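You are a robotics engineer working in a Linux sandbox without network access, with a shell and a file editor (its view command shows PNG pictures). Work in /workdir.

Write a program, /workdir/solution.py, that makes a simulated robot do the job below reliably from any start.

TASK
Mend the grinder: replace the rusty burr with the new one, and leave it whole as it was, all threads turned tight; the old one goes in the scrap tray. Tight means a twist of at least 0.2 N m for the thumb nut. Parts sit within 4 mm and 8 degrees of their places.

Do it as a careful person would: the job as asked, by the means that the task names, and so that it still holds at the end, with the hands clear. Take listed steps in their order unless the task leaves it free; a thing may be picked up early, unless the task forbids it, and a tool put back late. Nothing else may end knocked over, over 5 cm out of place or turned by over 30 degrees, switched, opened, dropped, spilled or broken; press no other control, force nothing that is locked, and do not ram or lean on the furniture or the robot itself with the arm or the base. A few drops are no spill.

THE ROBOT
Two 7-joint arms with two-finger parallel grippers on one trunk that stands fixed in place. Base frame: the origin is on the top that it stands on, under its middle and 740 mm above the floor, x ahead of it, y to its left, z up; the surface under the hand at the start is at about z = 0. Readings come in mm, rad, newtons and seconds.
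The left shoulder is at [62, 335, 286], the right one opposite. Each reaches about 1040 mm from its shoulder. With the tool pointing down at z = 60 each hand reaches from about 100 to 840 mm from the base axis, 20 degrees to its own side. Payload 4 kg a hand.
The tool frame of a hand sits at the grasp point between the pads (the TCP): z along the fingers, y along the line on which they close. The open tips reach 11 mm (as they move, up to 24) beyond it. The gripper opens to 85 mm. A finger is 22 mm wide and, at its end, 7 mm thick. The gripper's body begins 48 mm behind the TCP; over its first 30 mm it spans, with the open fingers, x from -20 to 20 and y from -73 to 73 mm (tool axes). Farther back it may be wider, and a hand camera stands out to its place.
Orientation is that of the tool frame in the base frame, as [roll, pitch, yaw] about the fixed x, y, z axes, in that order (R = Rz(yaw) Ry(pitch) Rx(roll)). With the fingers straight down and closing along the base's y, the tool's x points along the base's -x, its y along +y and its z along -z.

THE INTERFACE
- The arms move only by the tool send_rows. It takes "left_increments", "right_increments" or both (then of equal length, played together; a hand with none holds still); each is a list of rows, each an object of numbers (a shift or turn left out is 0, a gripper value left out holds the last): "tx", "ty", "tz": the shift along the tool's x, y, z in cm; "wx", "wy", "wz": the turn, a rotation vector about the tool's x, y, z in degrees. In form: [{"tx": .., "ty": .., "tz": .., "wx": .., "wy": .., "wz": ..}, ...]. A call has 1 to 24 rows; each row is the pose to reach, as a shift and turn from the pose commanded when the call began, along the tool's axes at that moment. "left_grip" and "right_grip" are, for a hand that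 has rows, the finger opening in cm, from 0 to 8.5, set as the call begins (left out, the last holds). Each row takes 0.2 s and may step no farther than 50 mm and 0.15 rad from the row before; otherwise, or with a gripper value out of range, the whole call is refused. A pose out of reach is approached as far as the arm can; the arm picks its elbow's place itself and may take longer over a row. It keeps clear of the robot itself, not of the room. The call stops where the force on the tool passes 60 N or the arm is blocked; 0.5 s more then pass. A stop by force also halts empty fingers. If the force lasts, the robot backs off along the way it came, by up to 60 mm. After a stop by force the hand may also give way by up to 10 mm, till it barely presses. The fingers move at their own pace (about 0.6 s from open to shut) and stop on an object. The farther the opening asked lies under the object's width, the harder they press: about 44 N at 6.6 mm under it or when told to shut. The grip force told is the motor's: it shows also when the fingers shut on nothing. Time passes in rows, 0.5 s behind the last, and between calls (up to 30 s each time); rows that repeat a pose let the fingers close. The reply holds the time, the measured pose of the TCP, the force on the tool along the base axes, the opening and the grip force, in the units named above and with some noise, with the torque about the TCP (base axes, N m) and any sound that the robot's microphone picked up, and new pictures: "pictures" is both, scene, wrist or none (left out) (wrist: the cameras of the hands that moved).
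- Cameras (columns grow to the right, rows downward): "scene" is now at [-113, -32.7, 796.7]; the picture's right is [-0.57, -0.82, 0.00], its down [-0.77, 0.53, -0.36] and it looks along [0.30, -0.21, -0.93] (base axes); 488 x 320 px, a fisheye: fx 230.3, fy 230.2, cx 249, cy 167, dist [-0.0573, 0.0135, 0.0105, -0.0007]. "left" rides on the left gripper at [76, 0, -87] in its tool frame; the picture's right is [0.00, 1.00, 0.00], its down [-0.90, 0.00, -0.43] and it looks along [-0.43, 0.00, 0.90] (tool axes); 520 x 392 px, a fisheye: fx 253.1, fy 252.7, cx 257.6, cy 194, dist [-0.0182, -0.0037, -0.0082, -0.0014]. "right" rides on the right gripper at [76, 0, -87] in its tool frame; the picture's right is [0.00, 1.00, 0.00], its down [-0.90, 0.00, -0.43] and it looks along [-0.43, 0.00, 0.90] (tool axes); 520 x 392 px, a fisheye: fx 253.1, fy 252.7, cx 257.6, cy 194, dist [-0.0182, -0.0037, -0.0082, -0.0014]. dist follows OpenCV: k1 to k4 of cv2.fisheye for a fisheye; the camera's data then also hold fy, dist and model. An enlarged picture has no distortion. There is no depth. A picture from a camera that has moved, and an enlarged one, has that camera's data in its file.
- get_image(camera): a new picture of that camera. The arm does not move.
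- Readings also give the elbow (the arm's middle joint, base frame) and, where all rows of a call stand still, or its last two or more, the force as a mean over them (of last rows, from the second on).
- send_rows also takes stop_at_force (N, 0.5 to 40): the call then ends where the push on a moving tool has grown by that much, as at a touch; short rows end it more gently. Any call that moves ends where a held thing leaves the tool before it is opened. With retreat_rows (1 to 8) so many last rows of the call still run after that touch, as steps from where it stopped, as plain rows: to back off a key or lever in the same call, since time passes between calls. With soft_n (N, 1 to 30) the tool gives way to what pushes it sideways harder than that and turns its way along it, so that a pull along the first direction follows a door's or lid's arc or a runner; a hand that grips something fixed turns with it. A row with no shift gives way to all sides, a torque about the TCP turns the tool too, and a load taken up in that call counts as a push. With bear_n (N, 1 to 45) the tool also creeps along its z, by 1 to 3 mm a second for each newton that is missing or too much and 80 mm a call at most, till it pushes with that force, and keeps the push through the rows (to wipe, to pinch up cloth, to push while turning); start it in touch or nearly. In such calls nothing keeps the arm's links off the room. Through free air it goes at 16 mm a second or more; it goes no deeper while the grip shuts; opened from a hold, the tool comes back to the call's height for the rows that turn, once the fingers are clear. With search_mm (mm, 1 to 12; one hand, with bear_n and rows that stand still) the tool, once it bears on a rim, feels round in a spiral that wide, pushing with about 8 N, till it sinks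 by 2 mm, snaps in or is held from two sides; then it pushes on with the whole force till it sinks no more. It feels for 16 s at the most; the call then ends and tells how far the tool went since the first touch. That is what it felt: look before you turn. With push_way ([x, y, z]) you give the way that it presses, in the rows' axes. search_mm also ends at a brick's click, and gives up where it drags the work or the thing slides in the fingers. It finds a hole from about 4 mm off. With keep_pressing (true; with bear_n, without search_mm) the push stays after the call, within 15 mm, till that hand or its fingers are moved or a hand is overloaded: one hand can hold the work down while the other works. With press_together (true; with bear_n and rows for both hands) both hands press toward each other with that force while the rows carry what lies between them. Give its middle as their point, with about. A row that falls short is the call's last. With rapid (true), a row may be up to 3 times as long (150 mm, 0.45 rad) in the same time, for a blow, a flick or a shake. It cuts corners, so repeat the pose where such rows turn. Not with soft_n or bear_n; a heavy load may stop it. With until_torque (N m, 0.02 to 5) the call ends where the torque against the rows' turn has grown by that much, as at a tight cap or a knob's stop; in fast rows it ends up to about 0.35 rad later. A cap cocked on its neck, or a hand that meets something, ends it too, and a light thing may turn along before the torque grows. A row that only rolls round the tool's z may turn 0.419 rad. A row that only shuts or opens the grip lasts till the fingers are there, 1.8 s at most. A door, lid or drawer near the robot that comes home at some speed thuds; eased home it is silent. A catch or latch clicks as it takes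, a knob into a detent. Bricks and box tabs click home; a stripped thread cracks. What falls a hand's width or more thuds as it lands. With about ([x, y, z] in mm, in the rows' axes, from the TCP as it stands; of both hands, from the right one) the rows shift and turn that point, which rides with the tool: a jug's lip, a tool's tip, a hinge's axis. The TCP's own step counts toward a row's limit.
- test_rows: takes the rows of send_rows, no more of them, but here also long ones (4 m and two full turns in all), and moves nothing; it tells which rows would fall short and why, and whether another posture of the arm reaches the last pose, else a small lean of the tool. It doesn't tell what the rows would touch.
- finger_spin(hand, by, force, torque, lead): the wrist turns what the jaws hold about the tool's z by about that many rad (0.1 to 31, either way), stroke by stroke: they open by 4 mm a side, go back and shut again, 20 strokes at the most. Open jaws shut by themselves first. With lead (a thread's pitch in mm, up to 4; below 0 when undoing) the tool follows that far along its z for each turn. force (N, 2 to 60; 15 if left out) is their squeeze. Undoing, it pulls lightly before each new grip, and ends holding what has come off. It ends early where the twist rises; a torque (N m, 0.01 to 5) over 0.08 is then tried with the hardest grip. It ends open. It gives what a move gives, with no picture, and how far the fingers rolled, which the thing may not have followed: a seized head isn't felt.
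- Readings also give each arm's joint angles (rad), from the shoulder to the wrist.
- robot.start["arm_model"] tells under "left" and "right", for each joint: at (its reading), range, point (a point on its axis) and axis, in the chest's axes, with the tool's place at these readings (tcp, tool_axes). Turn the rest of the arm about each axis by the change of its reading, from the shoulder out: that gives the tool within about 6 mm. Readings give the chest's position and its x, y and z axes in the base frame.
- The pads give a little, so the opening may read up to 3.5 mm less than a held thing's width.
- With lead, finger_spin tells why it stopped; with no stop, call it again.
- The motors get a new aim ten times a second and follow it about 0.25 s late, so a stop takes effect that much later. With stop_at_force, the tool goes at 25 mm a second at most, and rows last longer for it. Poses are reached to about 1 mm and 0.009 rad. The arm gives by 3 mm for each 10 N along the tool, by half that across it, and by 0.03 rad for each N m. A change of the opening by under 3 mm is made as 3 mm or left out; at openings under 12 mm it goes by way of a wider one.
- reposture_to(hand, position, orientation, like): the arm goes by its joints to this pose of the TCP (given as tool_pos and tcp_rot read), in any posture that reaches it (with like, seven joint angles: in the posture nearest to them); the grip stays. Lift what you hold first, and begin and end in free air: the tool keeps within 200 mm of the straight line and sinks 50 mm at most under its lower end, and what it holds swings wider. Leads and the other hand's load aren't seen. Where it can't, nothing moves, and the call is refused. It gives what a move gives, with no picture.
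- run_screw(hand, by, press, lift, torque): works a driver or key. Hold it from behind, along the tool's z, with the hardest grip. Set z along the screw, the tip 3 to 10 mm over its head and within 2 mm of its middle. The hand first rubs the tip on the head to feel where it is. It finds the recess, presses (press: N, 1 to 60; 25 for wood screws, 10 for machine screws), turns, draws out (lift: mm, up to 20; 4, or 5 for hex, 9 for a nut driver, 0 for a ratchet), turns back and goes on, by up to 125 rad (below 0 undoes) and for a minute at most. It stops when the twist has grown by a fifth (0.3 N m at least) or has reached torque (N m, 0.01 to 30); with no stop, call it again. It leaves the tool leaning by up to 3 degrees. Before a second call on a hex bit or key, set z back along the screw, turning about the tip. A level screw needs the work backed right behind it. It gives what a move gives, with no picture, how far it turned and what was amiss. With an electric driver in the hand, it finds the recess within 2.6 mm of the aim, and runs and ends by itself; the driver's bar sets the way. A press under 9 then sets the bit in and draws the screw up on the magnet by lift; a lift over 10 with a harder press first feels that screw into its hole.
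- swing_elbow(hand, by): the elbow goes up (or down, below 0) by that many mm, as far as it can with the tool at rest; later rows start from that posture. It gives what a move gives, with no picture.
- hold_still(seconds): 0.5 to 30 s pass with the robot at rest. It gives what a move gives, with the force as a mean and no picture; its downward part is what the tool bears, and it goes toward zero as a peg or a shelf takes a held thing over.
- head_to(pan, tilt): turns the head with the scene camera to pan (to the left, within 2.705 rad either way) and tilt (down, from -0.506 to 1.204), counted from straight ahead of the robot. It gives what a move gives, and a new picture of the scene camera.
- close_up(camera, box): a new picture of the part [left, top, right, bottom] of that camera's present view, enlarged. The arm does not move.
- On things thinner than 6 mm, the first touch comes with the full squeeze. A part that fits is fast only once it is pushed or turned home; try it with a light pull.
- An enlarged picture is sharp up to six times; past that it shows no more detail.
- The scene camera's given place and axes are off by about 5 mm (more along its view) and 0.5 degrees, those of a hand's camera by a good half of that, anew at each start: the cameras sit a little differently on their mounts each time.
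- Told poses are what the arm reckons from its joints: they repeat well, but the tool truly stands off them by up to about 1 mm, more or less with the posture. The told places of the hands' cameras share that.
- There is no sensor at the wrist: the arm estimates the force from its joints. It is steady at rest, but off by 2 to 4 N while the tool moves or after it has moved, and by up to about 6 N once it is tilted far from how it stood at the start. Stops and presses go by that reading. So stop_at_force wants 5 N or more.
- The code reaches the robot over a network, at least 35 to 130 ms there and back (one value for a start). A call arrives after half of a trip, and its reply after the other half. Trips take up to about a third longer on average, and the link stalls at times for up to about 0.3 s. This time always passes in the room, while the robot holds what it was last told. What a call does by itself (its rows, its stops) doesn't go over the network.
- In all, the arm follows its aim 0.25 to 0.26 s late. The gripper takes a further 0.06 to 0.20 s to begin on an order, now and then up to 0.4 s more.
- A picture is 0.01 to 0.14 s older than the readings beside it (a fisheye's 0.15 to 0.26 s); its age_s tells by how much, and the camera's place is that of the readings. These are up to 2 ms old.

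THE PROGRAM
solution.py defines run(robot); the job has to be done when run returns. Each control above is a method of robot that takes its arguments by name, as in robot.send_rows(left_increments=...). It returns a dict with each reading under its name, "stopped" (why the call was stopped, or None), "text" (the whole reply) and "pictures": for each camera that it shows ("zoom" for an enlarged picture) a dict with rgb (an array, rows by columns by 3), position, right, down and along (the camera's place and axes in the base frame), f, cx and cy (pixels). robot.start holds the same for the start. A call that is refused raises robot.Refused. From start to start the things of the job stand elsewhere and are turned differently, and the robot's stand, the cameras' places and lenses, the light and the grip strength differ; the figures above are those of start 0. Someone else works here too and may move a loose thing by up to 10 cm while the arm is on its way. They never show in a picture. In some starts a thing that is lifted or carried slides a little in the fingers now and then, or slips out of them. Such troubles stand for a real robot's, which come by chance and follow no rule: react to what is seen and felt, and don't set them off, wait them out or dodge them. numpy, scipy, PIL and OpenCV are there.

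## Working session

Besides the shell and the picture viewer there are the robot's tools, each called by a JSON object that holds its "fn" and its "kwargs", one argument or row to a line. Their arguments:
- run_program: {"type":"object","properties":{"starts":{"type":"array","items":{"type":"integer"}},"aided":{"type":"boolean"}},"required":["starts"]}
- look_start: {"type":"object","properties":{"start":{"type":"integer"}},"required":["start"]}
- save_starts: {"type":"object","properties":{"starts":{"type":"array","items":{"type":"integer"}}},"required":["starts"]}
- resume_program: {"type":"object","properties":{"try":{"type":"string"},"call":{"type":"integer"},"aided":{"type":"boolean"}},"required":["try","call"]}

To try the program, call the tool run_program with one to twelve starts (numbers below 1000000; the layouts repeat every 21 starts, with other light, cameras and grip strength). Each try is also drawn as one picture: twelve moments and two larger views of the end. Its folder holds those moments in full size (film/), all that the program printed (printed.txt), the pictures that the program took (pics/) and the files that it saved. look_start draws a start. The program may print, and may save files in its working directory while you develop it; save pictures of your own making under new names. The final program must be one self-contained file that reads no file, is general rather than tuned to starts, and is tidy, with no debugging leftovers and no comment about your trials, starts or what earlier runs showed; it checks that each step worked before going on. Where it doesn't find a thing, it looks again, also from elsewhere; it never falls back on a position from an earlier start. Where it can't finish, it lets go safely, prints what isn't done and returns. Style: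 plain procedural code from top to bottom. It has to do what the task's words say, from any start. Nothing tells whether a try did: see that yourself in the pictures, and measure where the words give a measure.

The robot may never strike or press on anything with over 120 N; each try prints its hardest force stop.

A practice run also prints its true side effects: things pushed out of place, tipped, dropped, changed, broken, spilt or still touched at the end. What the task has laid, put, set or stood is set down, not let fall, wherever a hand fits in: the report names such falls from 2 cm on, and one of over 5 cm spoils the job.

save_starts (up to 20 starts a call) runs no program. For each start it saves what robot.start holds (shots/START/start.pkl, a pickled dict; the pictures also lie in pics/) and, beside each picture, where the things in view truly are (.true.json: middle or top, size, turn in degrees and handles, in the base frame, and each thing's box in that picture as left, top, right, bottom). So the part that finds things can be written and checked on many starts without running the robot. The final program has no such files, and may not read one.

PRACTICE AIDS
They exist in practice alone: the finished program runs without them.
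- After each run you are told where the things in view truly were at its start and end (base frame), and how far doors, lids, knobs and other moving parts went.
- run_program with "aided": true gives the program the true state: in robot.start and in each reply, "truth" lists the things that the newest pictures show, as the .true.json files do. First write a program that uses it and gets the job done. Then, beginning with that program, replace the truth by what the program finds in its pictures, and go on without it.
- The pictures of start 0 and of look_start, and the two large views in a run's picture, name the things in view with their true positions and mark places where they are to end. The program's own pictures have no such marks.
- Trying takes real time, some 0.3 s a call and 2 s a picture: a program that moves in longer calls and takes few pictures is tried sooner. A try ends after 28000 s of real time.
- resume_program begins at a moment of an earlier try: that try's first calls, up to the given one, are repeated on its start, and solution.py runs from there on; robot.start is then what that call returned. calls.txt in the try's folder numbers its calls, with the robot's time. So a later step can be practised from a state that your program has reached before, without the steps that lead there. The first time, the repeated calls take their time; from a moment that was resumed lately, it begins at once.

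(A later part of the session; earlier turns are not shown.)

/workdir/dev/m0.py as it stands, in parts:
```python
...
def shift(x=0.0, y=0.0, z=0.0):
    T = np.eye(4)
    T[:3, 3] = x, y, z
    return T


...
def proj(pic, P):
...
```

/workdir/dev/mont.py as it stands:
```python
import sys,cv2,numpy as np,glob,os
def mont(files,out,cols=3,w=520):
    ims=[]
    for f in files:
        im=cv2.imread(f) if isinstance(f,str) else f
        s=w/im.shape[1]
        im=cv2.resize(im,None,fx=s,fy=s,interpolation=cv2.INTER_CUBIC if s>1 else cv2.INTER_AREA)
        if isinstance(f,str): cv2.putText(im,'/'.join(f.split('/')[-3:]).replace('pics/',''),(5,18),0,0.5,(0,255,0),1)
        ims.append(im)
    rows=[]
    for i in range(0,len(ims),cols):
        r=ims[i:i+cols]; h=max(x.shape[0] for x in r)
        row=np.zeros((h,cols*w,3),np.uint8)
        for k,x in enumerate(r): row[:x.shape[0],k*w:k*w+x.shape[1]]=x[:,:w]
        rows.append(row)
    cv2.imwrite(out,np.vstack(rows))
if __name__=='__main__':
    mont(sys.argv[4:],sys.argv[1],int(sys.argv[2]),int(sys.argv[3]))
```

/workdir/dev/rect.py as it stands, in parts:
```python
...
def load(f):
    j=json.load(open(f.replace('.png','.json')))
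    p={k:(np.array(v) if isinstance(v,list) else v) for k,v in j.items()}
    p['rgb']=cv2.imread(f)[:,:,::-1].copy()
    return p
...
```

{"fn": "run_program", "kwargs": {
  "starts": [2,6,13],
  "aided": true
}}

```text
start 2: the program ran to its end; ended at 184 s after 123 calls; force stops 0; side effects: cm nut is still touched; picture: runs/013_start2/film.png
truly, at the start (base frame, mm): coffee grinder middle [201.0, 109.0, 88.0], turned -85.0 degrees; new burr middle [356.0, 65.0, 24.0], turned 107.0 degrees; bridge bar middle [204.0, 109.0, 148.0], turned -85.0 degrees; grinder crank middle [208.0, 67.0, 174.0], turned -85.0 degrees; thumb nut middle [204.0, 109.0, 173.0], turned -85.0 degrees; rusty burr middle [204.0, 109.0, 118.0], turned -85.0 degrees; scrap top [352.0, -128.0, 4.0], turned -176.0 degrees; scrap tray middle [352.0, -128.0, 13.0], turned -176.0 degrees; leaflet middle [623.0, 19.0, 133.0], turned -80.0 degrees
truly, at the end (base frame, mm): coffee grinder middle [201.0, 109.0, 88.0], turned -85.0 degrees; new burr middle [356.0, 65.0, 24.0], turned 107.0 degrees; bridge bar middle [204.0, 110.0, 148.0], turned -85.0 degrees; grinder crank middle [208.0, 68.0, 174.0], turned -85.0 degrees; thumb nut middle [204.0, 109.0, 179.0], turned 162.0 degrees; rusty burr middle [204.0, 110.0, 118.0], turned -85.0 degrees; scrap top [352.0, -128.0, 4.0], turned -176.0 degrees; scrap tray middle [352.0, -128.0, 13.0], turned -176.0 degrees; leaflet middle [623.0, 19.0, 133.0], turned -80.0 degrees
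ut       t=127.9 p=[204.  108.9 190.3] yaw=-177.1 z=[0.005 0.001] F=[-0.3, -0.8, 0.3] M=0.01 w=24.0 j7=0.826 
turned     t=131.7 p=[204.8 108.9 191.3] yaw=63.4 z=[ 0.006 -0.003] F=[4.0, -0.4, 0.5] M=-0.01 w=24.0 j7=-2.15 
     truth thumb nut [204.0, 109.0, 177.0] 41.0 t0 [165.0, 188.0] | coffee grinder [201.0, 109.0, 88.0] -85.0 t0 [0.0, 176.0]
shut       t=137.7 p=[204.1 109.  191.7] yaw=-177.0 z=[ 0.    -0.004] F=[1.5, -1.8, 0.4] M=0.02 w=25.6 j7=0.831 
turned     t=141.4 p=[204.8 108.8 192.4] yaw=63.6 z=[ 0.004 -0.004] F=[2.7, 0.3, 3.5] M=-0.07 w=25.6 j7=-2.154 
     truth thumb nut [204.0, 109.0, 177.0] -78.0 t0 [166.0, 189.0] | coffee grinder [201.0, 109.0, 88.0] -85.0 t0 [0.0, 176.0]
shut       t=147.5 p=[203.7 108.9 192.3] yaw=-177.2 z=[ 0.002 -0.001] F=[1.1, -1.3, 0.6] M=-0.09 w=25.6 j7=0.831 
turned     t=151.3 p=[205.  109.1 193. ] yaw=63.4 z=[ 0.006 -0.003] F=[1.5, 0.5, 2.7] M=-0.11 w=25.6 j7=-2.136 
     truth thumb nut [204.0, 110.0, 178.0] 163.0 t0 [167.0, 190.0] | coffee grinder [201.0, 109.0, 88.0] -85.0 t0 [0.0, 176.0]
shut       t=157.7 p=[204.  109.  192.7] yaw=-177.1 z=[ 0.    -0.004] F=[0.6, -1.4, -0.1] M=0.07 w=24.0 j7=0.829 
turned     t=161.4 p=[204.6 108.9 193.4] yaw=63.6 z=[ 0.005 -0.002] F=[1.7, -0.9, -0.8] M=-0.24 w=24.0 j7=-2.145 
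     truth thumb nut [204.0, 110.0, 179.0] 42.0 t0 [167.0, 190.0] | coffee grinder [201.0, 109.0, 88.0] -85.0 t0 [0.0, 176.0]
shut       t=167.7 p=[203.9 109.2 193.4] yaw=-176.9 z=[-0.001 -0.006] F=[0.4, 0.0, -0.5] M=-0.04 w=25.6 j7=0.827 
turned     t=171.4 p=[204.5 109.3 194. ] yaw=63.3 z=[ 0.008 -0.002] F=[3.0, -0.3, -1.8] M=0.09 w=25.6 j7=-2.138 
     truth thumb nut [204.0, 110.0, 180.0] -79.0 t0 [168.0, 191.0] | coffee grinder [201.0, 109.0, 88.0] -85.0 t0 [0.0, 176.0]
shut       t=177.4 p=[204.3 109.5 194.6] yaw=-177.1 z=[ 0.002 -0.005] F=[0.9, -0.9, 0.2] M=0.1 w=25.6 j7=0.831 
turned     t=181.2 p=[204.3 109.2 194.7] yaw=63.0 z=[0.004 0.   ] F=[0.1, -0.5, 1.4] M=0.08 w=25.6 j7=-2.143 
     truth thumb nut [204.0, 110.0, 180.0] 159.0 t1 [168.0, 191.0] | coffee grinder [201.0, 109.0, 88.0] -85.0 t0 [0.0, 176.0]
lift       t=184.1 p=[204.5 108.5 215. ] yaw=63.0 z=[0.002 0.001] F=[-0.7, 1.2, 7.9] M=-0.1 w=0.0 j7=-1.979 ["stopped in row 11 (left hand): the force on the tool changed by as much as was asked; the commanded pose now lies on the row's line, as far along as t"]
     truth thumb nut [204.0, 109.0, 179.0] 162.0 t0 [168.0, 191.0] | coffee grinder [201.0, 109.0, 88.0] -85.0 t0 [0.0, 176.0]

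start 6: the program ran to its end; ended at 196 s after 123 calls; force stops 0; side effects: cm nut is still touched; picture: runs/013_start6/film.png
truly, at the start (base frame, mm): coffee grinder middle [425.0, 228.0, 88.0], turned -106.0 degrees; new burr middle [212.0, 50.0, 24.0], turned -119.0 degrees; bridge bar middle [428.0, 227.0, 148.0], turned -106.0 degrees; grinder crank middle [417.0, 186.0, 174.0], turned -106.0 degrees; thumb nut middle [428.0, 227.0, 173.0], turned -106.0 degrees; rusty burr middle [428.0, 227.0, 118.0], turned -106.0 degrees; scrap top [273.0, -202.0, 4.0], turned -67.0 degrees; scrap tray middle [273.0, -202.0, 13.0], turned -67.0 degrees; leaflet middle [674.0, -112.0, 133.0], turned -91.0 degrees
truly, at the end (base frame, mm): coffee grinder middle [425.0, 228.0, 88.0], turned -106.0 degrees; new burr middle [212.0, 50.0, 24.0], turned -119.0 degrees; bridge bar middle [428.0, 227.0, 148.0], turned -106.0 degrees; grinder crank middle [417.0, 187.0, 174.0], turned -106.0 degrees; thumb nut middle [428.0, 227.0, 201.0], turned 127.0 degrees; rusty burr middle [428.0, 227.0, 118.0], turned -106.0 degrees; scrap top [273.0, -202.0, 4.0], turned -67.0 degrees; leaflet middle [674.0, -112.0, 133.0], turned -91.0 degrees; scrap tray middle [273.0, -202.0, 13.0], turned -67.0 degrees
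=-0.99 
     truth thumb nut [428.0, 227.0, 176.0] 128.0 t0 [165.0, 188.0] | coffee grinder [425.0, 228.0, 88.0] -106.0 t0 [0.0, 176.0]
shut       t=132.5 p=[428.2 226.6 190.8] yaw=-135.4 z=[0.003 0.   ] F=[1.3, -0.6, 2.1] M=-0.19 w=25.6 j7=2.473 
turned     t=136.7 p=[427.9 226.3 190.9] yaw=104.3 z=[-0.002 -0.   ] F=[0.4, -3.5, 0.3] M=-0.12 w=25.6 j7=-0.99 
     truth thumb nut [428.0, 227.0, 177.0] 7.0 t0 [165.0, 188.0] | coffee grinder [425.0, 228.0, 88.0] -106.0 t0 [0.0, 176.0]
shut       t=143.7 p=[428.3 227.  191.1] yaw=-135.7 z=[ 0.004 -0.001] F=[2.5, -1.0, 0.3] M=-0.16 w=25.6 j7=2.484 
turned     t=147.9 p=[428.3 225.9 191.6] yaw=104.3 z=[-0.002 -0.005] F=[2.1, -2.5, 1.0] M=-0.14 w=25.6 j7=-0.99 
     truth thumb nut [428.0, 227.0, 177.0] -112.0 t0 [166.0, 189.0] | coffee grinder [425.0, 228.0, 88.0] -106.0 t0 [0.0, 176.0]
shut       t=154.7 p=[428.5 226.8 192.1] yaw=-135.6 z=[ 0.004 -0.001] F=[0.8, -0.6, 1.4] M=-0.03 w=24.1 j7=2.48 
turned     t=159.0 p=[428.1 226.2 192.6] yaw=104.4 z=[ 0.001 -0.003] F=[0.9, -1.8, -0.1] M=-0.15 w=24.1 j7=-0.993 
     truth thumb nut [428.0, 227.0, 178.0] 128.0 t0 [167.0, 190.0] | coffee grinder [425.0, 228.0, 88.0] -106.0 t0 [0.0, 176.0]
shut       t=166.0 p=[428.  226.5 192.6] yaw=-135.7 z=[ 0.005 -0.002] F=[1.6, -1.2, 0.1] M=-0.04 w=25.6 j7=2.471 
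turned     t=170.3 p=[427.8 226.7 193.1] yaw=104.3 z=[0.003 0.001] F=[-0.3, -0.5, 2.4] M=-0.01 w=25.6 j7=-0.99 
     truth thumb nut [428.0, 227.0, 179.0] 7.0 t0 [167.0, 190.0] | coffee grinder [425.0, 228.0, 88.0] -106.0 t0 [0.0, 176.0]
shut       t=177.0 p=[428.3 227.1 193.1] yaw=-135.8 z=[0.003 0.   ] F=[0.6, -0.1, -0.5] M=-0.14 w=25.6 j7=2.48 
turned     t=181.3 p=[428.  226.2 193.2] yaw=104.3 z=[-0.001 -0.002] F=[-0.4, -2.5, 0.2] M=-0.15 w=25.6 j7=-0.995 
     truth thumb nut [428.0, 227.0, 179.0] -113.0 t0 [168.0, 191.0] | coffee grinder [425.0, 228.0, 88.0] -106.0 t0 [0.0, 176.0]
shut       t=188.0 p=[428.2 226.5 193.7] yaw=-135.8 z=[0.004 0.002] F=[3.0, 0.0, 2.6] M=-0.12 w=24.1 j7=2.478 
turned     t=192.3 p=[428.3 226.5 194. ] yaw=104.4 z=[ 0.002 -0.003] F=[0.0, 0.1, 2.3] M=-0.06 w=24.1 j7=-0.993 
     truth thumb nut [429.0, 227.0, 180.0] 127.0 t0 [168.0, 191.0] | coffee grinder [425.0, 228.0, 88.0] -106.0 t0 [0.0, 176.0]
lift       t=195.3 p=[427.8 227.3 214.8] yaw=104.2 z=[ 0.002 -0.003] F=[0.7, 0.8, 0.1] M=-0.12 w=24.1 j7=-1.011 
     truth thumb nut [428.0, 227.0, 201.0] 127.0 t0 [189.0, 212.0] | coffee grinder [425.0, 228.0, 88.0] -106.0 t0 [0.0, 176.0]

start 13: the program ran to its end; ended at 178 s after 122 calls; force stops 0; side effects: cm nut is still touched; picture: runs/013_start13/film.png
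truly, at the start (base frame, mm): coffee grinder middle [400.0, 56.0, 88.0], turned -91.0 degrees; new burr middle [280.0, 179.0, 24.0], turned 151.0 degrees; bridge bar middle [404.0, 56.0, 148.0], turned -91.0 degrees; grinder crank middle [403.0, 14.0, 174.0], turned -91.0 degrees; thumb nut middle [404.0, 56.0, 173.0], turned -91.0 degrees; rusty burr middle [404.0, 56.0, 118.0], turned -91.0 degrees; scrap top [211.0, -22.0, 4.0], turned 143.0 degrees; leaflet middle [648.0, -77.0, 133.0], turned -77.0 degrees; scrap tray middle [211.0, -22.0, 13.0], turned 143.0 degrees
truly, at the end (base frame, mm): coffee grinder middle [400.0, 56.0, 88.0], turned -91.0 degrees; new burr middle [280.0, 179.0, 24.0], turned 151.0 degrees; bridge bar middle [404.0, 55.0, 148.0], turned -91.0 degrees; grinder crank middle [403.0, 14.0, 174.0], turned -91.0 degrees; thumb nut middle [404.0, 55.0, 198.0], turned 148.0 degrees; rusty burr middle [404.0, 56.0, 118.0], turned -91.0 degrees; scrap top [211.0, -22.0, 4.0], turned 143.0 degrees; scrap tray middle [211.0, -22.0, 13.0], turned 143.0 degrees; leaflet middle [648.0, -77.0, 133.0], turned -77.0 degrees
 0.005 -0.007] F=[-1.7, -0.5, 3.4] M=0.07 w=24.1 j7=-1.262 
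     truth thumb nut [404.0, 56.0, 176.0] 148.0 t0 [165.0, 188.0] | coffee grinder [400.0, 56.0, 88.0] -91.0 t0 [0.0, 176.0]
shut       t=119.4 p=[403.1  56.2 191.3] yaw=-158.4 z=[0.002 0.005] F=[-1.6, 1.7, 0.9] M=0.01 w=25.5 j7=1.121 
turned     t=123.0 p=[403.9  55.9 192.6] yaw=81.9 z=[0.008 0.003] F=[1.6, 5.5, -0.3] M=0.06 w=25.5 j7=-1.269 
     truth thumb nut [404.0, 56.0, 177.0] 26.0 t0 [165.0, 188.0] | coffee grinder [400.0, 56.0, 88.0] -91.0 t0 [0.0, 176.0]
shut       t=129.8 p=[403.7  56.6 191.6] yaw=-158.7 z=[0.003 0.002] F=[-2.2, 1.5, 0.0] M=0.05 w=25.9 j7=1.127 
turned     t=133.3 p=[403.9  55.3 192.7] yaw=81.4 z=[ 0.005 -0.003] F=[-2.7, -1.6, 1.1] M=-0.03 w=25.9 j7=-1.26 
     truth thumb nut [404.0, 56.0, 177.0] -93.0 t0 [166.0, 189.0] | coffee grinder [400.0, 56.0, 88.0] -91.0 t0 [0.0, 176.0]
shut       t=139.6 p=[402.8  56.1 192.1] yaw=-158.4 z=[0.002 0.003] F=[-0.2, 2.5, 1.6] M=0.05 w=24.5 j7=1.122 
turned     t=143.1 p=[404.   56.1 193.7] yaw=81.7 z=[0.006 0.   ] F=[0.6, 3.3, 0.4] M=0.06 w=24.1 j7=-1.265 
     truth thumb nut [404.0, 56.0, 178.0] 148.0 t0 [167.0, 190.0] | coffee grinder [400.0, 56.0, 88.0] -91.0 t0 [0.0, 176.0]
shut       t=150.3 p=[404.2  56.5 193.2] yaw=-158.5 z=[-0.001  0.001] F=[-0.2, 2.6, 0.9] M=0.1 w=25.5 j7=1.131 
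turned     t=153.8 p=[404.1  54.9 194.5] yaw=81.1 z=[ 0.001 -0.003] F=[-0.6, -2.0, 1.1] M=0.12 w=25.5 j7=-1.257 
     truth thumb nut [404.0, 56.0, 179.0] 25.0 t0 [167.0, 190.0] | coffee grinder [400.0, 56.0, 88.0] -91.0 t0 [0.0, 176.0]
shut       t=160.2 p=[403.   56.2 193.9] yaw=-158.6 z=[0.003 0.003] F=[1.9, 1.5, 1.6] M=0.13 w=25.9 j7=1.131 
turned     t=163.7 p=[403.7  55.8 195. ] yaw=81.5 z=[ 0.004 -0.003] F=[1.6, 2.6, 2.0] M=0.21 w=25.9 j7=-1.262 
     truth thumb nut [404.0, 56.0, 179.0] -94.0 t0 [168.0, 191.0] | coffee grinder [400.0, 56.0, 88.0] -91.0 t0 [0.0, 176.0]
shut       t=171.7 p=[402.8  56.  194.6] yaw=-158.5 z=[-0.003  0.003] F=[-2.1, 2.4, 0.9] M=0.01 w=24.1 j7=1.131 
turned     t=175.2 p=[404.3  55.7 195.5] yaw=81.7 z=[0.008 0.002] F=[0.5, 2.4, 0.8] M=-0.05 w=24.1 j7=-1.267 
     truth thumb nut [404.0, 56.0, 180.0] 148.0 t0 [168.0, 191.0] | coffee grinder [400.0, 56.0, 88.0] -91.0 t0 [0.0, 176.0]
lift       t=178.1 p=[404.   55.2 214.2] yaw=81.3 z=[-0.  0.] F=[0.5, -0.9, -0.6] M=-0.03 w=24.1 j7=-1.285 
     truth thumb nut [404.0, 55.0, 198.0] 148.0 t0 [187.0, 210.0] | coffee grinder [400.0, 56.0, 88.0] -91.0 t0 [0.0, 176.0]
```

```bash
cd /workdir; ls runs | tail -3; D=$(ls -d runs/*start2 | tail -1); cat $D/printed.txt | cut -c1-200
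```

```text
013_start13
013_start2
013_start6
           t=6.6 p=[ 339.5 -329.9  419.3] yaw=-0.3 z=[0.005 0.002] F=[1.2, 2.4, -1.5] M=-0.03 w=85.2 j7=-0.033 
           t=13.0 p=[340.  329.8 419.9] yaw=0.1 z=[0.003 0.002] F=[0.5, 0.6, 0.6] M=-0.03 w=85.2 j7=-0.176 
view-120   t=21.5 p=[204.1 109.1 240. ] yaw=-176.8 z=[0.002 0.001] F=[-0.1, 0.4, 0.4] M=0.21 w=85.2 j7=2.058 
view-60    t=25.1 p=[204.2 109.6 240. ] yaw=-117.1 z=[0.002 0.003] F=[-0.1, -0.2, 0.9] M=0.11 w=85.2 j7=1.019 
view0      t=28.8 p=[204.6 109.5 240. ] yaw=-57.1 z=[0. 0.] F=[0.8, -0.8, 0.0] M=0.17 w=85.2 j7=-0.014 
view60     t=32.4 p=[203.7 109.1 239.9] yaw=3.1 z=[-0.  0.] F=[1.2, -0.4, 0.0] M=0.1 w=85.2 j7=-1.059 
view120    t=36.1 p=[204.2 109.2 239.9] yaw=62.9 z=[0.004 0.   ] F=[1.0, 0.1, 0.1] M=0.11 w=85.2 j7=-2.103 
view90     t=38.7 p=[179.   92.1 299.9] yaw=33.3 z=[ 0.003 -0.   ] F=[1.1, 0.8, -0.3] M=0.05 w=85.2 j7=-1.716 
view0      t=43.0 p=[187.6 134.2 300.5] yaw=-56.7 z=[0. 0.] F=[1.2, -1.0, -2.1] M=0.0 w=85.2 j7=-0.143 
view-90    t=47.2 p=[229.2 125.5 299.6] yaw=-146.7 z=[0.002 0.001] F=[1.0, -0.3, 0.1] M=-0.12 w=85.2 j7=1.52 
view-90    t=50.5 p=[305.  174.6 249.8] yaw=-146.8 z=[-0.476 -0.314] F=[0.2, -0.2, -0.4] M=0.14 w=85.2 j7=2.053 
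view90     t=59.2 p=[134.4  49.3 259.8] yaw=10.5 z=[0.564 0.107] F=[0.7, 1.0, -0.1] M=-0.12 w=85.2 j7=-2.388 
shut       t=70.4 p=[203.8 108.7 187.9] yaw=-177.0 z=[ 0.002 -0.004] F=[-1.1, -2.3, 1.7] M=0.33 w=25.9 j7=1.864 
ang2       t=72.2 p=[203.8 108.7 187.9] yaw=-175.1 z=[ 0.001 -0.009] F=[0.2, -3.5, 0.7] M=0.14 w=25.9 j7=1.845 
ang4       t=74.2 p=[203.8 108.7 187.9] yaw=-173.0 z=[ 0.002 -0.004] F=[0.2, -4.5, 0.1] M=-0.03 w=25.9 j7=1.812 
     truth thumb nut [204.0, 109.0, 174.0] -82.0 t0 [162.0, 185.0] | coffee grinder [201.0, 109.0, 88.0] -85.0 t0 [0.0, 176.0]
ang6       t=76.4 p=[203.8 108.7 187.9] yaw=-171.2 z=[ 0.003 -0.004] F=[-0.2, -4.6, 0.6] M=0.05 w=25.9 j7=1.785 
ang8       t=78.4 p=[203.9 108.6 187.9] yaw=-168.9 z=[ 0.001 -0.004] F=[0.0, -4.6, 0.2] M=-0.15 w=25.9 j7=1.765 
     truth thumb nut [204.0, 109.0, 173.0] -78.0 t0 [162.0, 185.0] | coffee grinder [201.0, 109.0, 88.0] -85.0 t0 [0.0, 176.0]
ang10      t=80.4 p=[203.9 108.6 187.9] yaw=-167.1 z=[ 0.001 -0.004] F=[0.2, -4.1, 0.0] M=0.07 w=25.9 j7=1.738 
ang12      t=82.3 p=[203.9 108.5 187.9] yaw=-165.1 z=[ 0.001 -0.003] F=[0.9, -3.8, -0.4] M=0.06 w=25.9 j7=1.71 
     truth thumb nut [204.0, 109.0, 174.0] -74.0 t0 [162.0, 185.0] | coffee grinder [201.0, 109.0, 88.0] -85.0 t0 [0.0, 176.0]
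ang14      t=84.3 p=[203.9 108.5 187.9] yaw=-163.1 z=[ 0.001 -0.003] F=[-0.5, -4.9, 0.1] M=-0.13 w=25.9 j7=1.681 
ang16      t=86.2 p=[204.  108.5 187.9] yaw=-161.1 z=[-0.001 -0.004] F=[-1.5, -4.9, -0.2] M=0.19 w=25.9 j7=1.651 
     truth thumb nut [204.0, 109.0, 174.0] -70.0 t0 [162.0, 185.0] | coffee grinder [201.0, 109.0, 88.0] -85.0 t0 [0.0, 176.0]
turned     t=91.0 p=[205.  109.6 188.4] yaw=63.5 z=[ 0.001 -0.005] F=[3.1, -1.6, -1.4] M=0.01 w=25.9 j7=-2.14 
     truth thumb nut [204.0, 109.0, 174.0] 155.0 t0 [163.0, 186.0] | coffee grinder [201.0, 109.0, 88.0] -85.0 t0 [0.0, 176.0]
shut       t=97.0 p=[204.  108.9 189.5] yaw=-176.9 z=[-0.002 -0.006] F=[0.1, -2.2, 0.7] M=-0.1 w=24.8 j7=0.829 
turned     t=100.7 p=[205.  109.4 189.9] yaw=63.5 z=[ 0.005 -0.002] F=[2.6, -1.7, 1.6] M=0.1 w=24.0 j7=-2.15 
     truth thumb nut [204.0, 109.0, 175.0] 40.0 t0 [163.0, 186.0] | coffee grinder [201.0, 109.0, 88.0] -85.0 t0 [0.0, 176.0]
shut       t=107.6 p=[203.9 108.9 189.5] yaw=-176.9 z=[ 0.002 -0.003] F=[-0.8, -1.6, 1.0] M=0.05 w=25.6 j7=0.826 
turned     t=111.6 p=[204.8 109.2 190.2] yaw=63.7 z=[ 0.007 -0.003] F=[1.9, -0.1, 3.7] M=0.06 w=25.6 j7=-2.152 
     truth thumb nut [204.0, 109.0, 175.0] -80.0 t0 [164.0, 187.0] | coffee grinder [201.0, 109.0, 88.0] -85.0 t0 [0.0, 176.0]
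shut       t=117.6 p=[203.7 108.8 190.1] yaw=-177.0 z=[0.005 0.002] F=[-0.3, -1.7, 1.0] M=0.04 w=25.6 j7=0.824 
turned     t=121.3 p=[204.9 109.1 190.8] yaw=63.4 z=[ 0.004 -0.004] F=[2.3, 0.7, 3.9] M=0.04 w=25.6 j7=-2.142 
     truth thumb nut [204.0, 109.0, 176.0] 161.0 t0 [165.0, 188.0] | coffee grinder [201.0, 109.0, 88.0] -85.0 t0 [0.0, 176.0]
shut       t=127.9 p=[204.  108.9 190.3] yaw=-177.1 z=[0.005 0.001] F=[-0.3, -0.8, 0.3] M=0.01 w=24.0 j7=0.826 
turned     t=131.7 p=[204.8 108.9 191.3] yaw=63.4 z=[ 0.006 -0.003] F=[4.0, -0.4, 0.5] M=-0.01 w=24.0 j7=-2.15 
     truth thumb nut [204.0, 109.0, 177.0] 41.0 t0 [165.0, 188.0] | coffee grinder [201.0, 109.0, 88.0] -85.0 t0 [0.0, 176.0]
shut       t=137.7 p=[204.1 109.  191.7] yaw=-177.0 z=[ 0.    -0.004] F=[1.5, -1.8, 0.4] M=0.02 w=25.6 j7=0.831 
turned     t=141.4 p=[204.8 108.8 192.4] yaw=63.6 z=[ 0.004 -0.004] F=[2.7, 0.3, 3.5] M=-0.07 w=25.6 j7=-2.154 
     truth thumb nut [204.0, 109.0, 177.0] -78.0 t0 [166.0, 189.0] | coffee grinder [201.0, 109.0, 88.0] -85.0 t0 [0.0, 176.0]
shut       t=147.5 p=[203.7 108.9 192.3] yaw=-177.2 z=[ 0.002 -0.001] F=[1.1, -1.3, 0.6] M=-0.09 w=25.6 j7=0.831 
turned     t=151.3 p=[205.  109.1 193. ] yaw=63.4 z=[ 0.006 -0.003] F=[1.5, 0.5, 2.7] M=-0.11 w=25.6 j7=-2.136 
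     truth thumb nut [204.0, 110.0, 178.0] 163.0 t0 [167.0, 190.0] | coffee grinder [201.0, 109.0, 88.0] -85.0 t0 [0.0, 176.0]
shut       t=157.7 p=[204.  109.  192.7] yaw=-177.1 z=[ 0.    -0.004] F=[0.6, -1.4, -0.1] M=0.07 w=24.0 j7=0.829 
turned     t=161.4 p=[204.6 108.9 193.4] yaw=63.6 z=[ 0.005 -0.002] F=[1.7, -0.9, -0.8] M=-0.24 w=24.0 j7=-2.145 
     truth thumb nut [204.0, 110.0, 179.0] 42.0 t0 [167.0, 190.0] | coffee grinder [201.0, 109.0, 88.0] -85.0 t0 [0.0, 176.0]
shut       t=167.7 p=[203.9 109.2 193.4] yaw=-176.9 z=[-0.001 -0.006] F=[0.4, 0.0, -0.5] M=-0.04 w=25.6 j7=0.827 
turned     t=171.4 p=[204.5 109.3 194. ] yaw=63.3 z=[ 0.008 -0.002] F=[3.0, -0.3, -1.8] M=0.09 w=25.6 j7=-2.138 
     truth thumb nut [204.0, 110.0, 180.0] -79.0 t0 [168.0, 191.0] | coffee grinder [201.0, 109.0, 88.0] -85.0 t0 [0.0, 176.0]
shut       t=177.4 p=[204.3 109.5 194.6] yaw=-177.1 z=[ 0.002 -0.005] F=[0.9, -0.9, 0.2] M=0.1 w=25.6 j7=0.831 
turned     t=181.2 p=[204.3 109.2 194.7] yaw=63.0 z=[0.004 0.   ] F=[0.1, -0.5, 1.4] M=0.08 w=25.6 j7=-2.143 
     truth thumb nut [204.0, 110.0, 180.0] 159.0 t1 [168.0, 191.0] | coffee grinder [201.0, 109.0, 88.0] -85.0 t0 [0.0, 176.0]
lift       t=184.1 p=[204.5 108.5 215. ] yaw=63.0 z=[0.002 0.001] F=[-0.7, 1.2, 7.9] M=-0.1 w=0.0 j7=-1.979 ["stopped in row 11 (left hand): the force on the tool changed by as much as was asked; the 
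     truth thumb nut [204.0, 109.0, 179.0] 162.0 t0 [168.0, 191.0] | coffee grinder [201.0, 109.0, 88.0] -85.0 t0 [0.0, 176.0]
```

```bash
cd /workdir; ls runs/013_start6; python3 - <<'EOF'
import sys,pickle; sys.path.insert(0,'dev')
from mont import mont
d=pickle.load(open('runs/013_start6/views.pkl','rb'))
print([x[0] for x in d])
mont([d[i][1]['rgb'][:,:,::-1] for i in [1,2,3,13,19,21,22,23,20]],'pics/a.png',3,520)
EOF
```

```text
calls.txt
film
film.png
pics
printed.txt
solution.py
views.pkl
['scene', 'scenez', 'fingers', 'grinder', 'nut', 'grinder', 'nut', 'grinder', 'nut', 'grinder', 'nut', 'grinder', 'nut', 'grinder', 'nut', 'grinder', 'nut', 'grinder', 'nut', 'grinder', 'nut', 'grinder', 'nut', 'fingers']
```

View /workdir/pics/a.png

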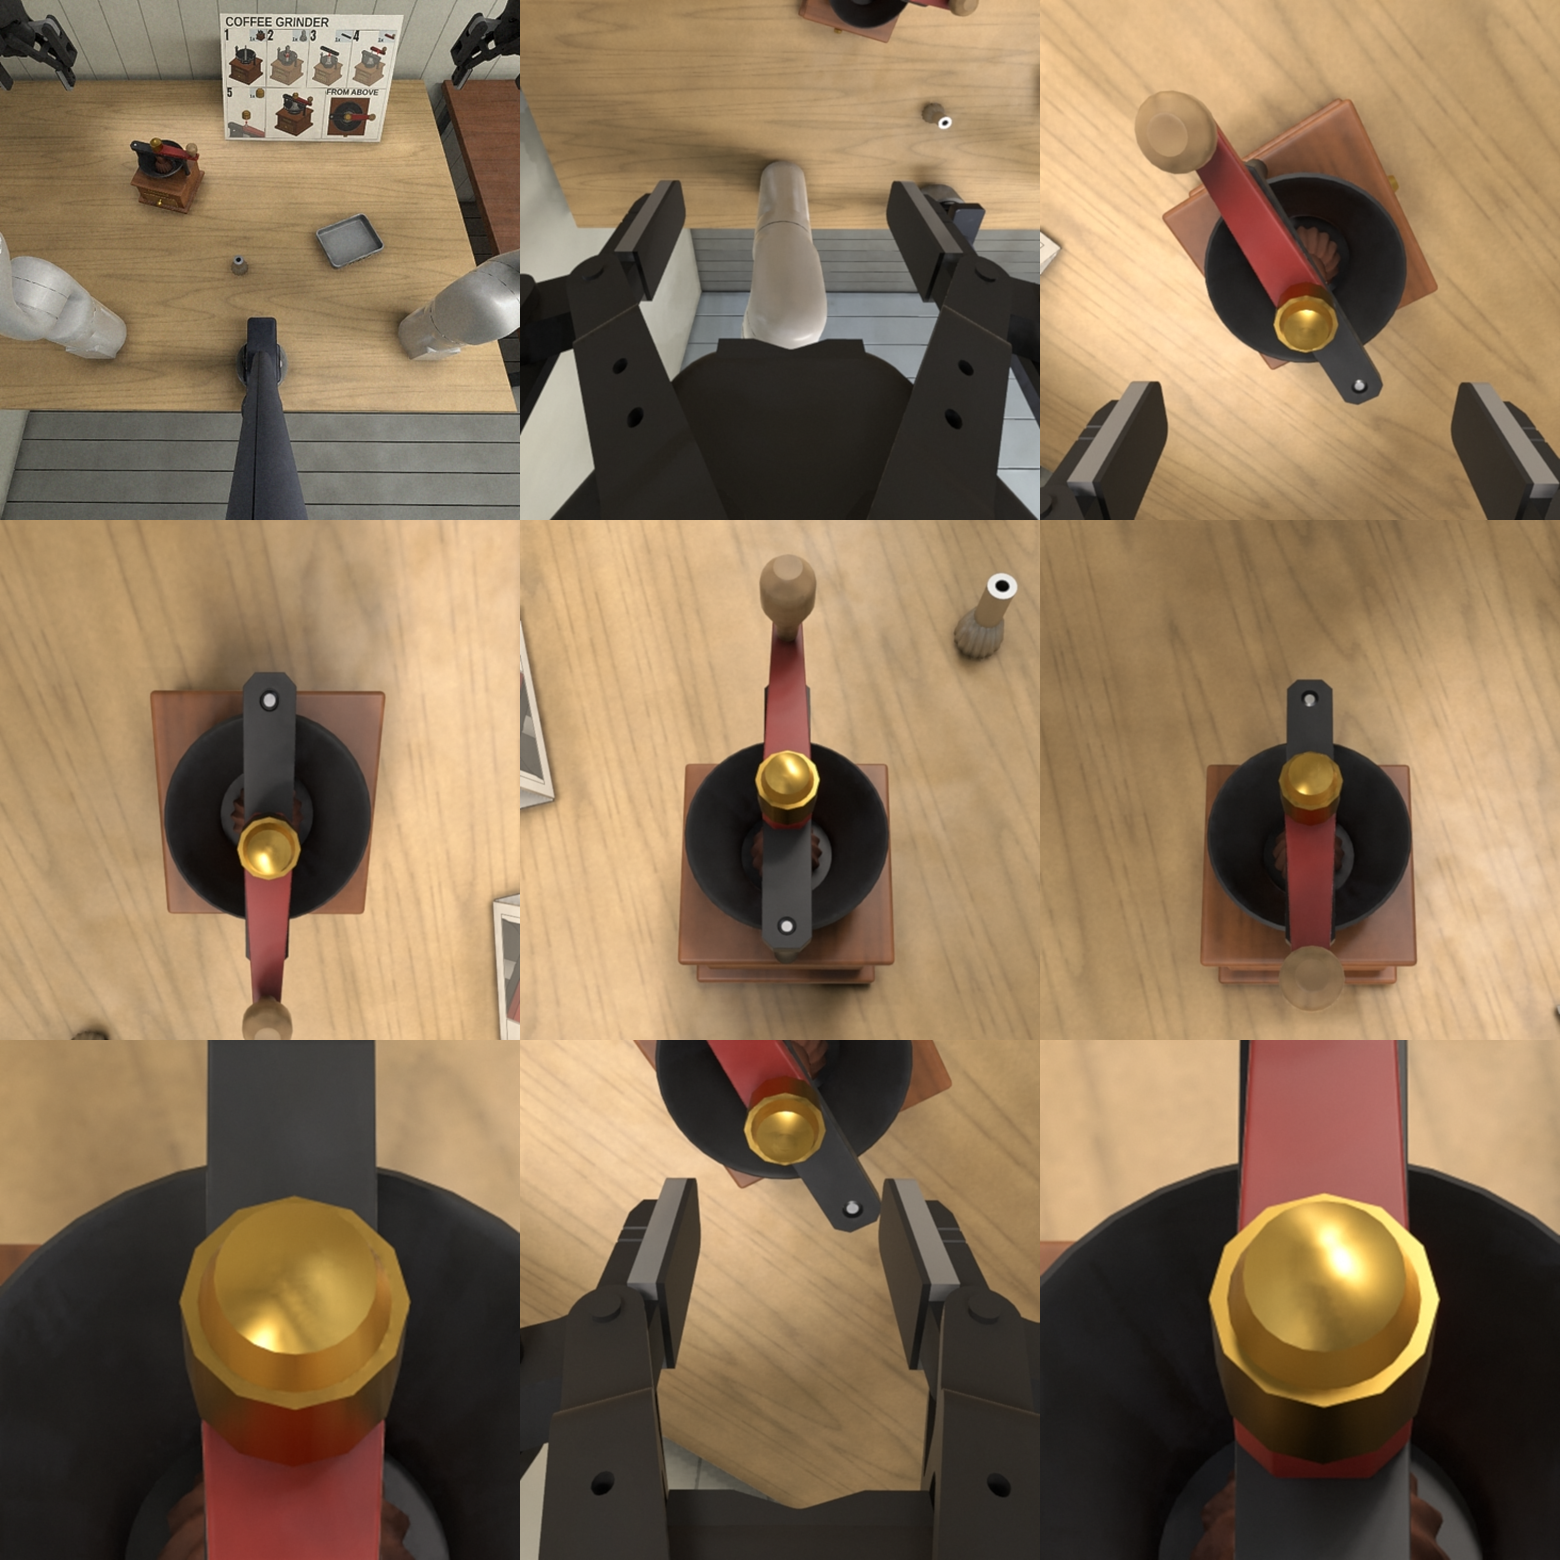

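```bash
cd /workdir; cat > dev/ba.py <<'EOF'
import sys,pickle; sys.path.insert(0,'/workdir/dev')
from m0 import *
from scipy.optimize import least_squares
def cam(p):
    C=np.eye(4); C[:3,:3]=Rotation.from_matrix(np.column_stack([p['right'],p['down'],p['along']])).as_matrix(); C[:3,3]=p['position']; return C
def small(x):
    T=shift(*x[:3]); T[:3,:3]=Rotation.from_rotvec(x[3:6],degrees=True).as_matrix(); return T
def ba(run,verbose=True):
    d=[x for x in pickle.load(open(run+'/views.pkl','rb')) if x[0]=='grinder']
    c=d[0][2][:2,3]
    s=1.5;H=260
    X,Y=np.meshgrid(np.arange(-H,H,1/s),np.arange(-H,H,1/s))
    P=np.stack([X+c[0],Y+c[1],0*X],-1)
    O=[];M=[];Q=[]
    for _,p,T,w,j in d:
        q=proj(p,P.reshape(-1,3)).reshape(*X.shape,2).astype(np.float32)
        im=cv2.remap(p['rgb'],q[...,0],q[...,1],cv2.INTER_CUBIC).astype(np.float32)
        r,g,b=[cv2.GaussianBlur(im[...,k],(0,0),1.5)+1 for k in range(3)]
        m=(g/r>.72)&(g/r<.92)&(b/r>.4)&(b/r<.75)&(r>80)
        m=cv2.erode(m.astype(np.uint8),np.ones((41,41),np.uint8))
        L=np.log(im.sum(2)+10); L=cv2.GaussianBlur(L,(0,0),1.2)-cv2.GaussianBlur(L,(0,0),5)
        O.append(L);M.append(m);Q.append(q)
    obs=[]
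    for i in range(len(d)):
      for j in range(i+1,len(d)):
        for v in range(40,len(X)-40,30):
          for u in range(40,len(X)-40,30):
            if not(M[i][v,u] and M[j][v,u]): continue
            t=O[i][v-18:v+19,u-18:u+19]; w=O[j][v-33:v+34,u-33:u+34]
            r=cv2.matchTemplate(w,t,cv2.TM_CCOEFF_NORMED); _,mx,_,(a,b)=cv2.minMaxLoc(r)
            if mx<0.7 or min(a,b)<1 or max(a,b)>29: continue
            g=np.array([r[b,a+1]-r[b,a-1],r[b+1,a]-r[b-1,a]])/2
            Hs=-np.array([[r[b,a+1]+r[b,a-1]-2*mx,(r[b+1,a+1]+r[b-1,a-1]-r[b+1,a-1]-r[b-1,a+1])/4],[0,r[b+1,a]+r[b-1,a]-2*mx]]);Hs[1,0]=Hs[0,1]
            e,V=np.linalg.eigh(Hs)
            if e[0]<=0.003: continue
            o=np.linalg.solve(Hs,g)
            if abs(o).max()>1.5: continue
            pj=P[v,u]+np.array([a-15+o[0],b-15+o[1],0])/s
            obs.append((i,j,*proj(d[i][1],P[v,u])[0],*proj(d[j][1],pj)[0],*(V*np.sqrt(e/e[1])).T.ravel()))
    obs=np.array(obs); I=obs[:,0].astype(int);J=obs[:,1].astype(int)
    Cs=np.array([cam(x[1]) for x in d]); K=np.array([[x[1]['f'],x[1]['cx'],x[1]['cy']] for x in d])
    def res(x,n):
        C=Cs@small(x)
        if n>8:
            C=C.copy()
            for k in range(len(d)): 
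                e=x[8+6*k:14+6*k]; t=d[k][2][:3,3]; C[k]=shift(*t)@small(e)@shift(*-t)@C[k]
        def back(I,uv):
            r=np.column_stack([(uv-K[I,1:])/K[I,:1]/(1+x[6]/100),np.ones(len(I))]); r=np.einsum('nij,nj->ni',C[I,:3,:3],r); o=C[I,:3,3]
            return (o+r*((x[7]-o[:,2])/r[:,2])[:,None])[:,:2]
        e=back(I,obs[:,2:4])-back(J,obs[:,4:6])
        out=np.einsum('nij,nj->ni',obs[:,6:10].reshape(-1,2,2),e).ravel()
        return np.r_[out,x[8:]*np.tile([1,1,1,8,8,8],len(d))[:len(x)-8]*0.5]
    out={}
    for name,free in [('mount',[0,1,2,3,4,5]),('+f',[0,1,2,3,4,5,6]),('+f+z',list(range(8))),('+poses',list(range(7))+list(range(8,8+6*len(d))))]:
        n=max(8,max(free)+1)
        def f(y):
            x=np.zeros(n);x[free]=y;return res(x,n)
        r=least_squares(f,np.zeros(len(free)),loss='cauchy',f_scale=0.3)
        x=np.zeros(n);x[free]=r.x; out[name]=x
        print(run,name,len(obs),np.round(x[:8],2),'med',np.median(abs(r.fun)).round(3))
    print(np.round(x[8:].reshape(-1,6),2))
    return out
if __name__=='__main__':
    for r in sys.argv[1:]: pickle.dump(ba(r),open(r+'/ba.pkl','wb'))
EOF
time python3 dev/ba.py runs/013_start2 runs/013_start6 runs/013_start13
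```

```text
runs/013_start2 mount 3400 [ 1.59  1.95  2.58  0.12 -0.06 -0.04  0.    0.  ] med 0.14
runs/013_start2 +f 3400 [ 1.59  1.95  2.56  0.12 -0.06 -0.04  0.01  0.  ] med 0.14
runs/013_start2 +f+z 3400 [ 1.65  1.69  1.99  0.08 -0.06 -0.05  0.14 -0.59] med 0.138
runs/013_start2 +poses 3400 [-2.1000e-01 -7.2060e+01  3.2789e+02  6.0000e-02 -1.0000e-02 -1.5000e-01
  2.9000e-01  0.0000e+00] med 0.0
[[ 2.300e-01  3.200e-01  8.000e-02  2.000e-02 -1.000e-02 -0.000e+00]
 [-9.000e-02 -4.200e-01  7.000e-02 -2.000e-02  1.000e-02 -0.000e+00]
 [-1.800e-01  4.000e-02 -1.500e-01  0.000e+00  1.000e-02  0.000e+00]
 [ 8.800e-01  1.500e-01 -3.000e-02  1.000e-02 -2.000e-02 -0.000e+00]
 [-3.600e-01 -1.900e-01  3.000e-02 -1.000e-02  2.000e-02  0.000e+00]
 [ 2.532e+01  1.707e+01 -5.980e+01  0.000e+00 -0.000e+00  0.000e+00]
 [ 1.676e+01 -2.480e+01 -6.030e+01 -0.000e+00 -0.000e+00 -0.000e+00]
 [-2.499e+01 -1.597e+01 -5.948e+01 -0.000e+00  0.000e+00 -0.000e+00]
 [ 1.459e+01  1.066e+01 -5.293e+01  0.000e+00 -0.000e+00 -0.000e+00]
 [-6.518e+01  3.398e+01 -6.347e+01  0.000e+00  0.000e+00  0.000e+00]]
runs/013_start6 mount 4123 [-1.38 -1.75 -0.1  -0.07 -0.2  -0.11  0.    0.  ] med 0.128
runs/013_start6 +f 4123 [-1.4  -1.75 -1.22 -0.07 -0.2  -0.12  0.35  0.  ] med 0.122
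runs/013_start6 +f+z 4123 [-1.41 -1.51 -0.43 -0.04 -0.19 -0.13  0.19  0.74] med 0.112
runs/013_start6 +poses 4123 [ 1.9000e-01 -7.1970e+01  3.2773e+02 -5.0000e-02 -2.2000e-01  2.1000e-01
  3.5000e-01  0.0000e+00] med 0.0
[[ 1.000e-02  1.700e-01  3.800e-01  1.000e-02 -0.000e+00  0.000e+00]
 [ 7.000e-02 -2.100e-01 -1.100e-01 -1.000e-02 -0.000e+00 -0.000e+00]
 [-7.000e-02  3.500e-01  1.300e-01  2.000e-02  0.000e+00  0.000e+00]
 [ 1.600e-01 -4.400e-01 -1.800e-01 -2.000e-02 -1.000e-02 -0.000e+00]
 [-2.200e-01  1.100e-01 -1.400e-01  1.000e-02  1.000e-02  0.000e+00]
 [ 8.140e+00  2.915e+01 -5.990e+01  0.000e+00 -0.000e+00  0.000e+00]
 [ 2.811e+01 -7.440e+00 -5.962e+01 -0.000e+00 -0.000e+00 -0.000e+00]
 [-8.960e+00 -2.848e+01 -6.033e+01 -0.000e+00  0.000e+00  0.000e+00]
 [ 4.810e+00  1.735e+01 -5.281e+01  0.000e+00 -0.000e+00  0.000e+00]
 [-6.320e+00 -1.652e+01 -5.328e+01 -0.000e+00  0.000e+00  0.000e+00]]
runs/013_start13 mount 2137 [ 1.03  2.38  1.25 -0.15 -0.25 -0.01  0.    0.  ] med 0.109
runs/013_start13 +f 2137 [ 1.03  2.38  1.21 -0.15 -0.25 -0.01  0.01  0.  ] med 0.108
runs/013_start13 +f+z 2137 [ 1.01  2.4   1.33 -0.15 -0.25 -0.02 -0.01  0.1 ] med 0.107
runs/013_start13 +poses 2137 [-1.8000e-01 -7.1900e+01  3.2751e+02 -1.4000e-01 -3.0000e-01  2.0000e-02
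  1.2000e-01  0.0000e+00] med 0.0
[[-2.600e-01  3.000e-01 -1.400e-01  2.000e-02  1.000e-02  0.000e+00]
 [ 2.400e-01 -2.900e-01 -3.000e-01 -2.000e-02 -1.000e-02 -0.000e+00]
 [ 1.800e-01  3.400e-01  2.600e-01  2.000e-02 -1.000e-02  0.000e+00]
 [-3.200e-01 -8.500e-01  2.600e-01 -2.000e-02  2.000e-02 -0.000e+00]
 [ 8.000e-02  4.000e-02 -8.000e-02  0.000e+00 -1.000e-02  0.000e+00]
 [ 1.840e+01  2.198e+01 -5.958e+01  0.000e+00 -0.000e+00 -0.000e+00]
 [ 2.306e+01 -1.813e+01 -5.935e+01 -0.000e+00 -0.000e+00 -0.000e+00]
 [-1.923e+01 -2.287e+01 -5.999e+01 -0.000e+00  0.000e+00 -0.000e+00]
 [ 1.069e+01  1.400e+01 -5.291e+01  0.000e+00 -0.000e+00  0.000e+00]
 [-1.125e+01 -1.327e+01 -5.362e+01 -0.000e+00  0.000e+00  0.000e+00]]
real	0m17.809s
user	0m29.287s
sys	0m0.425s
```

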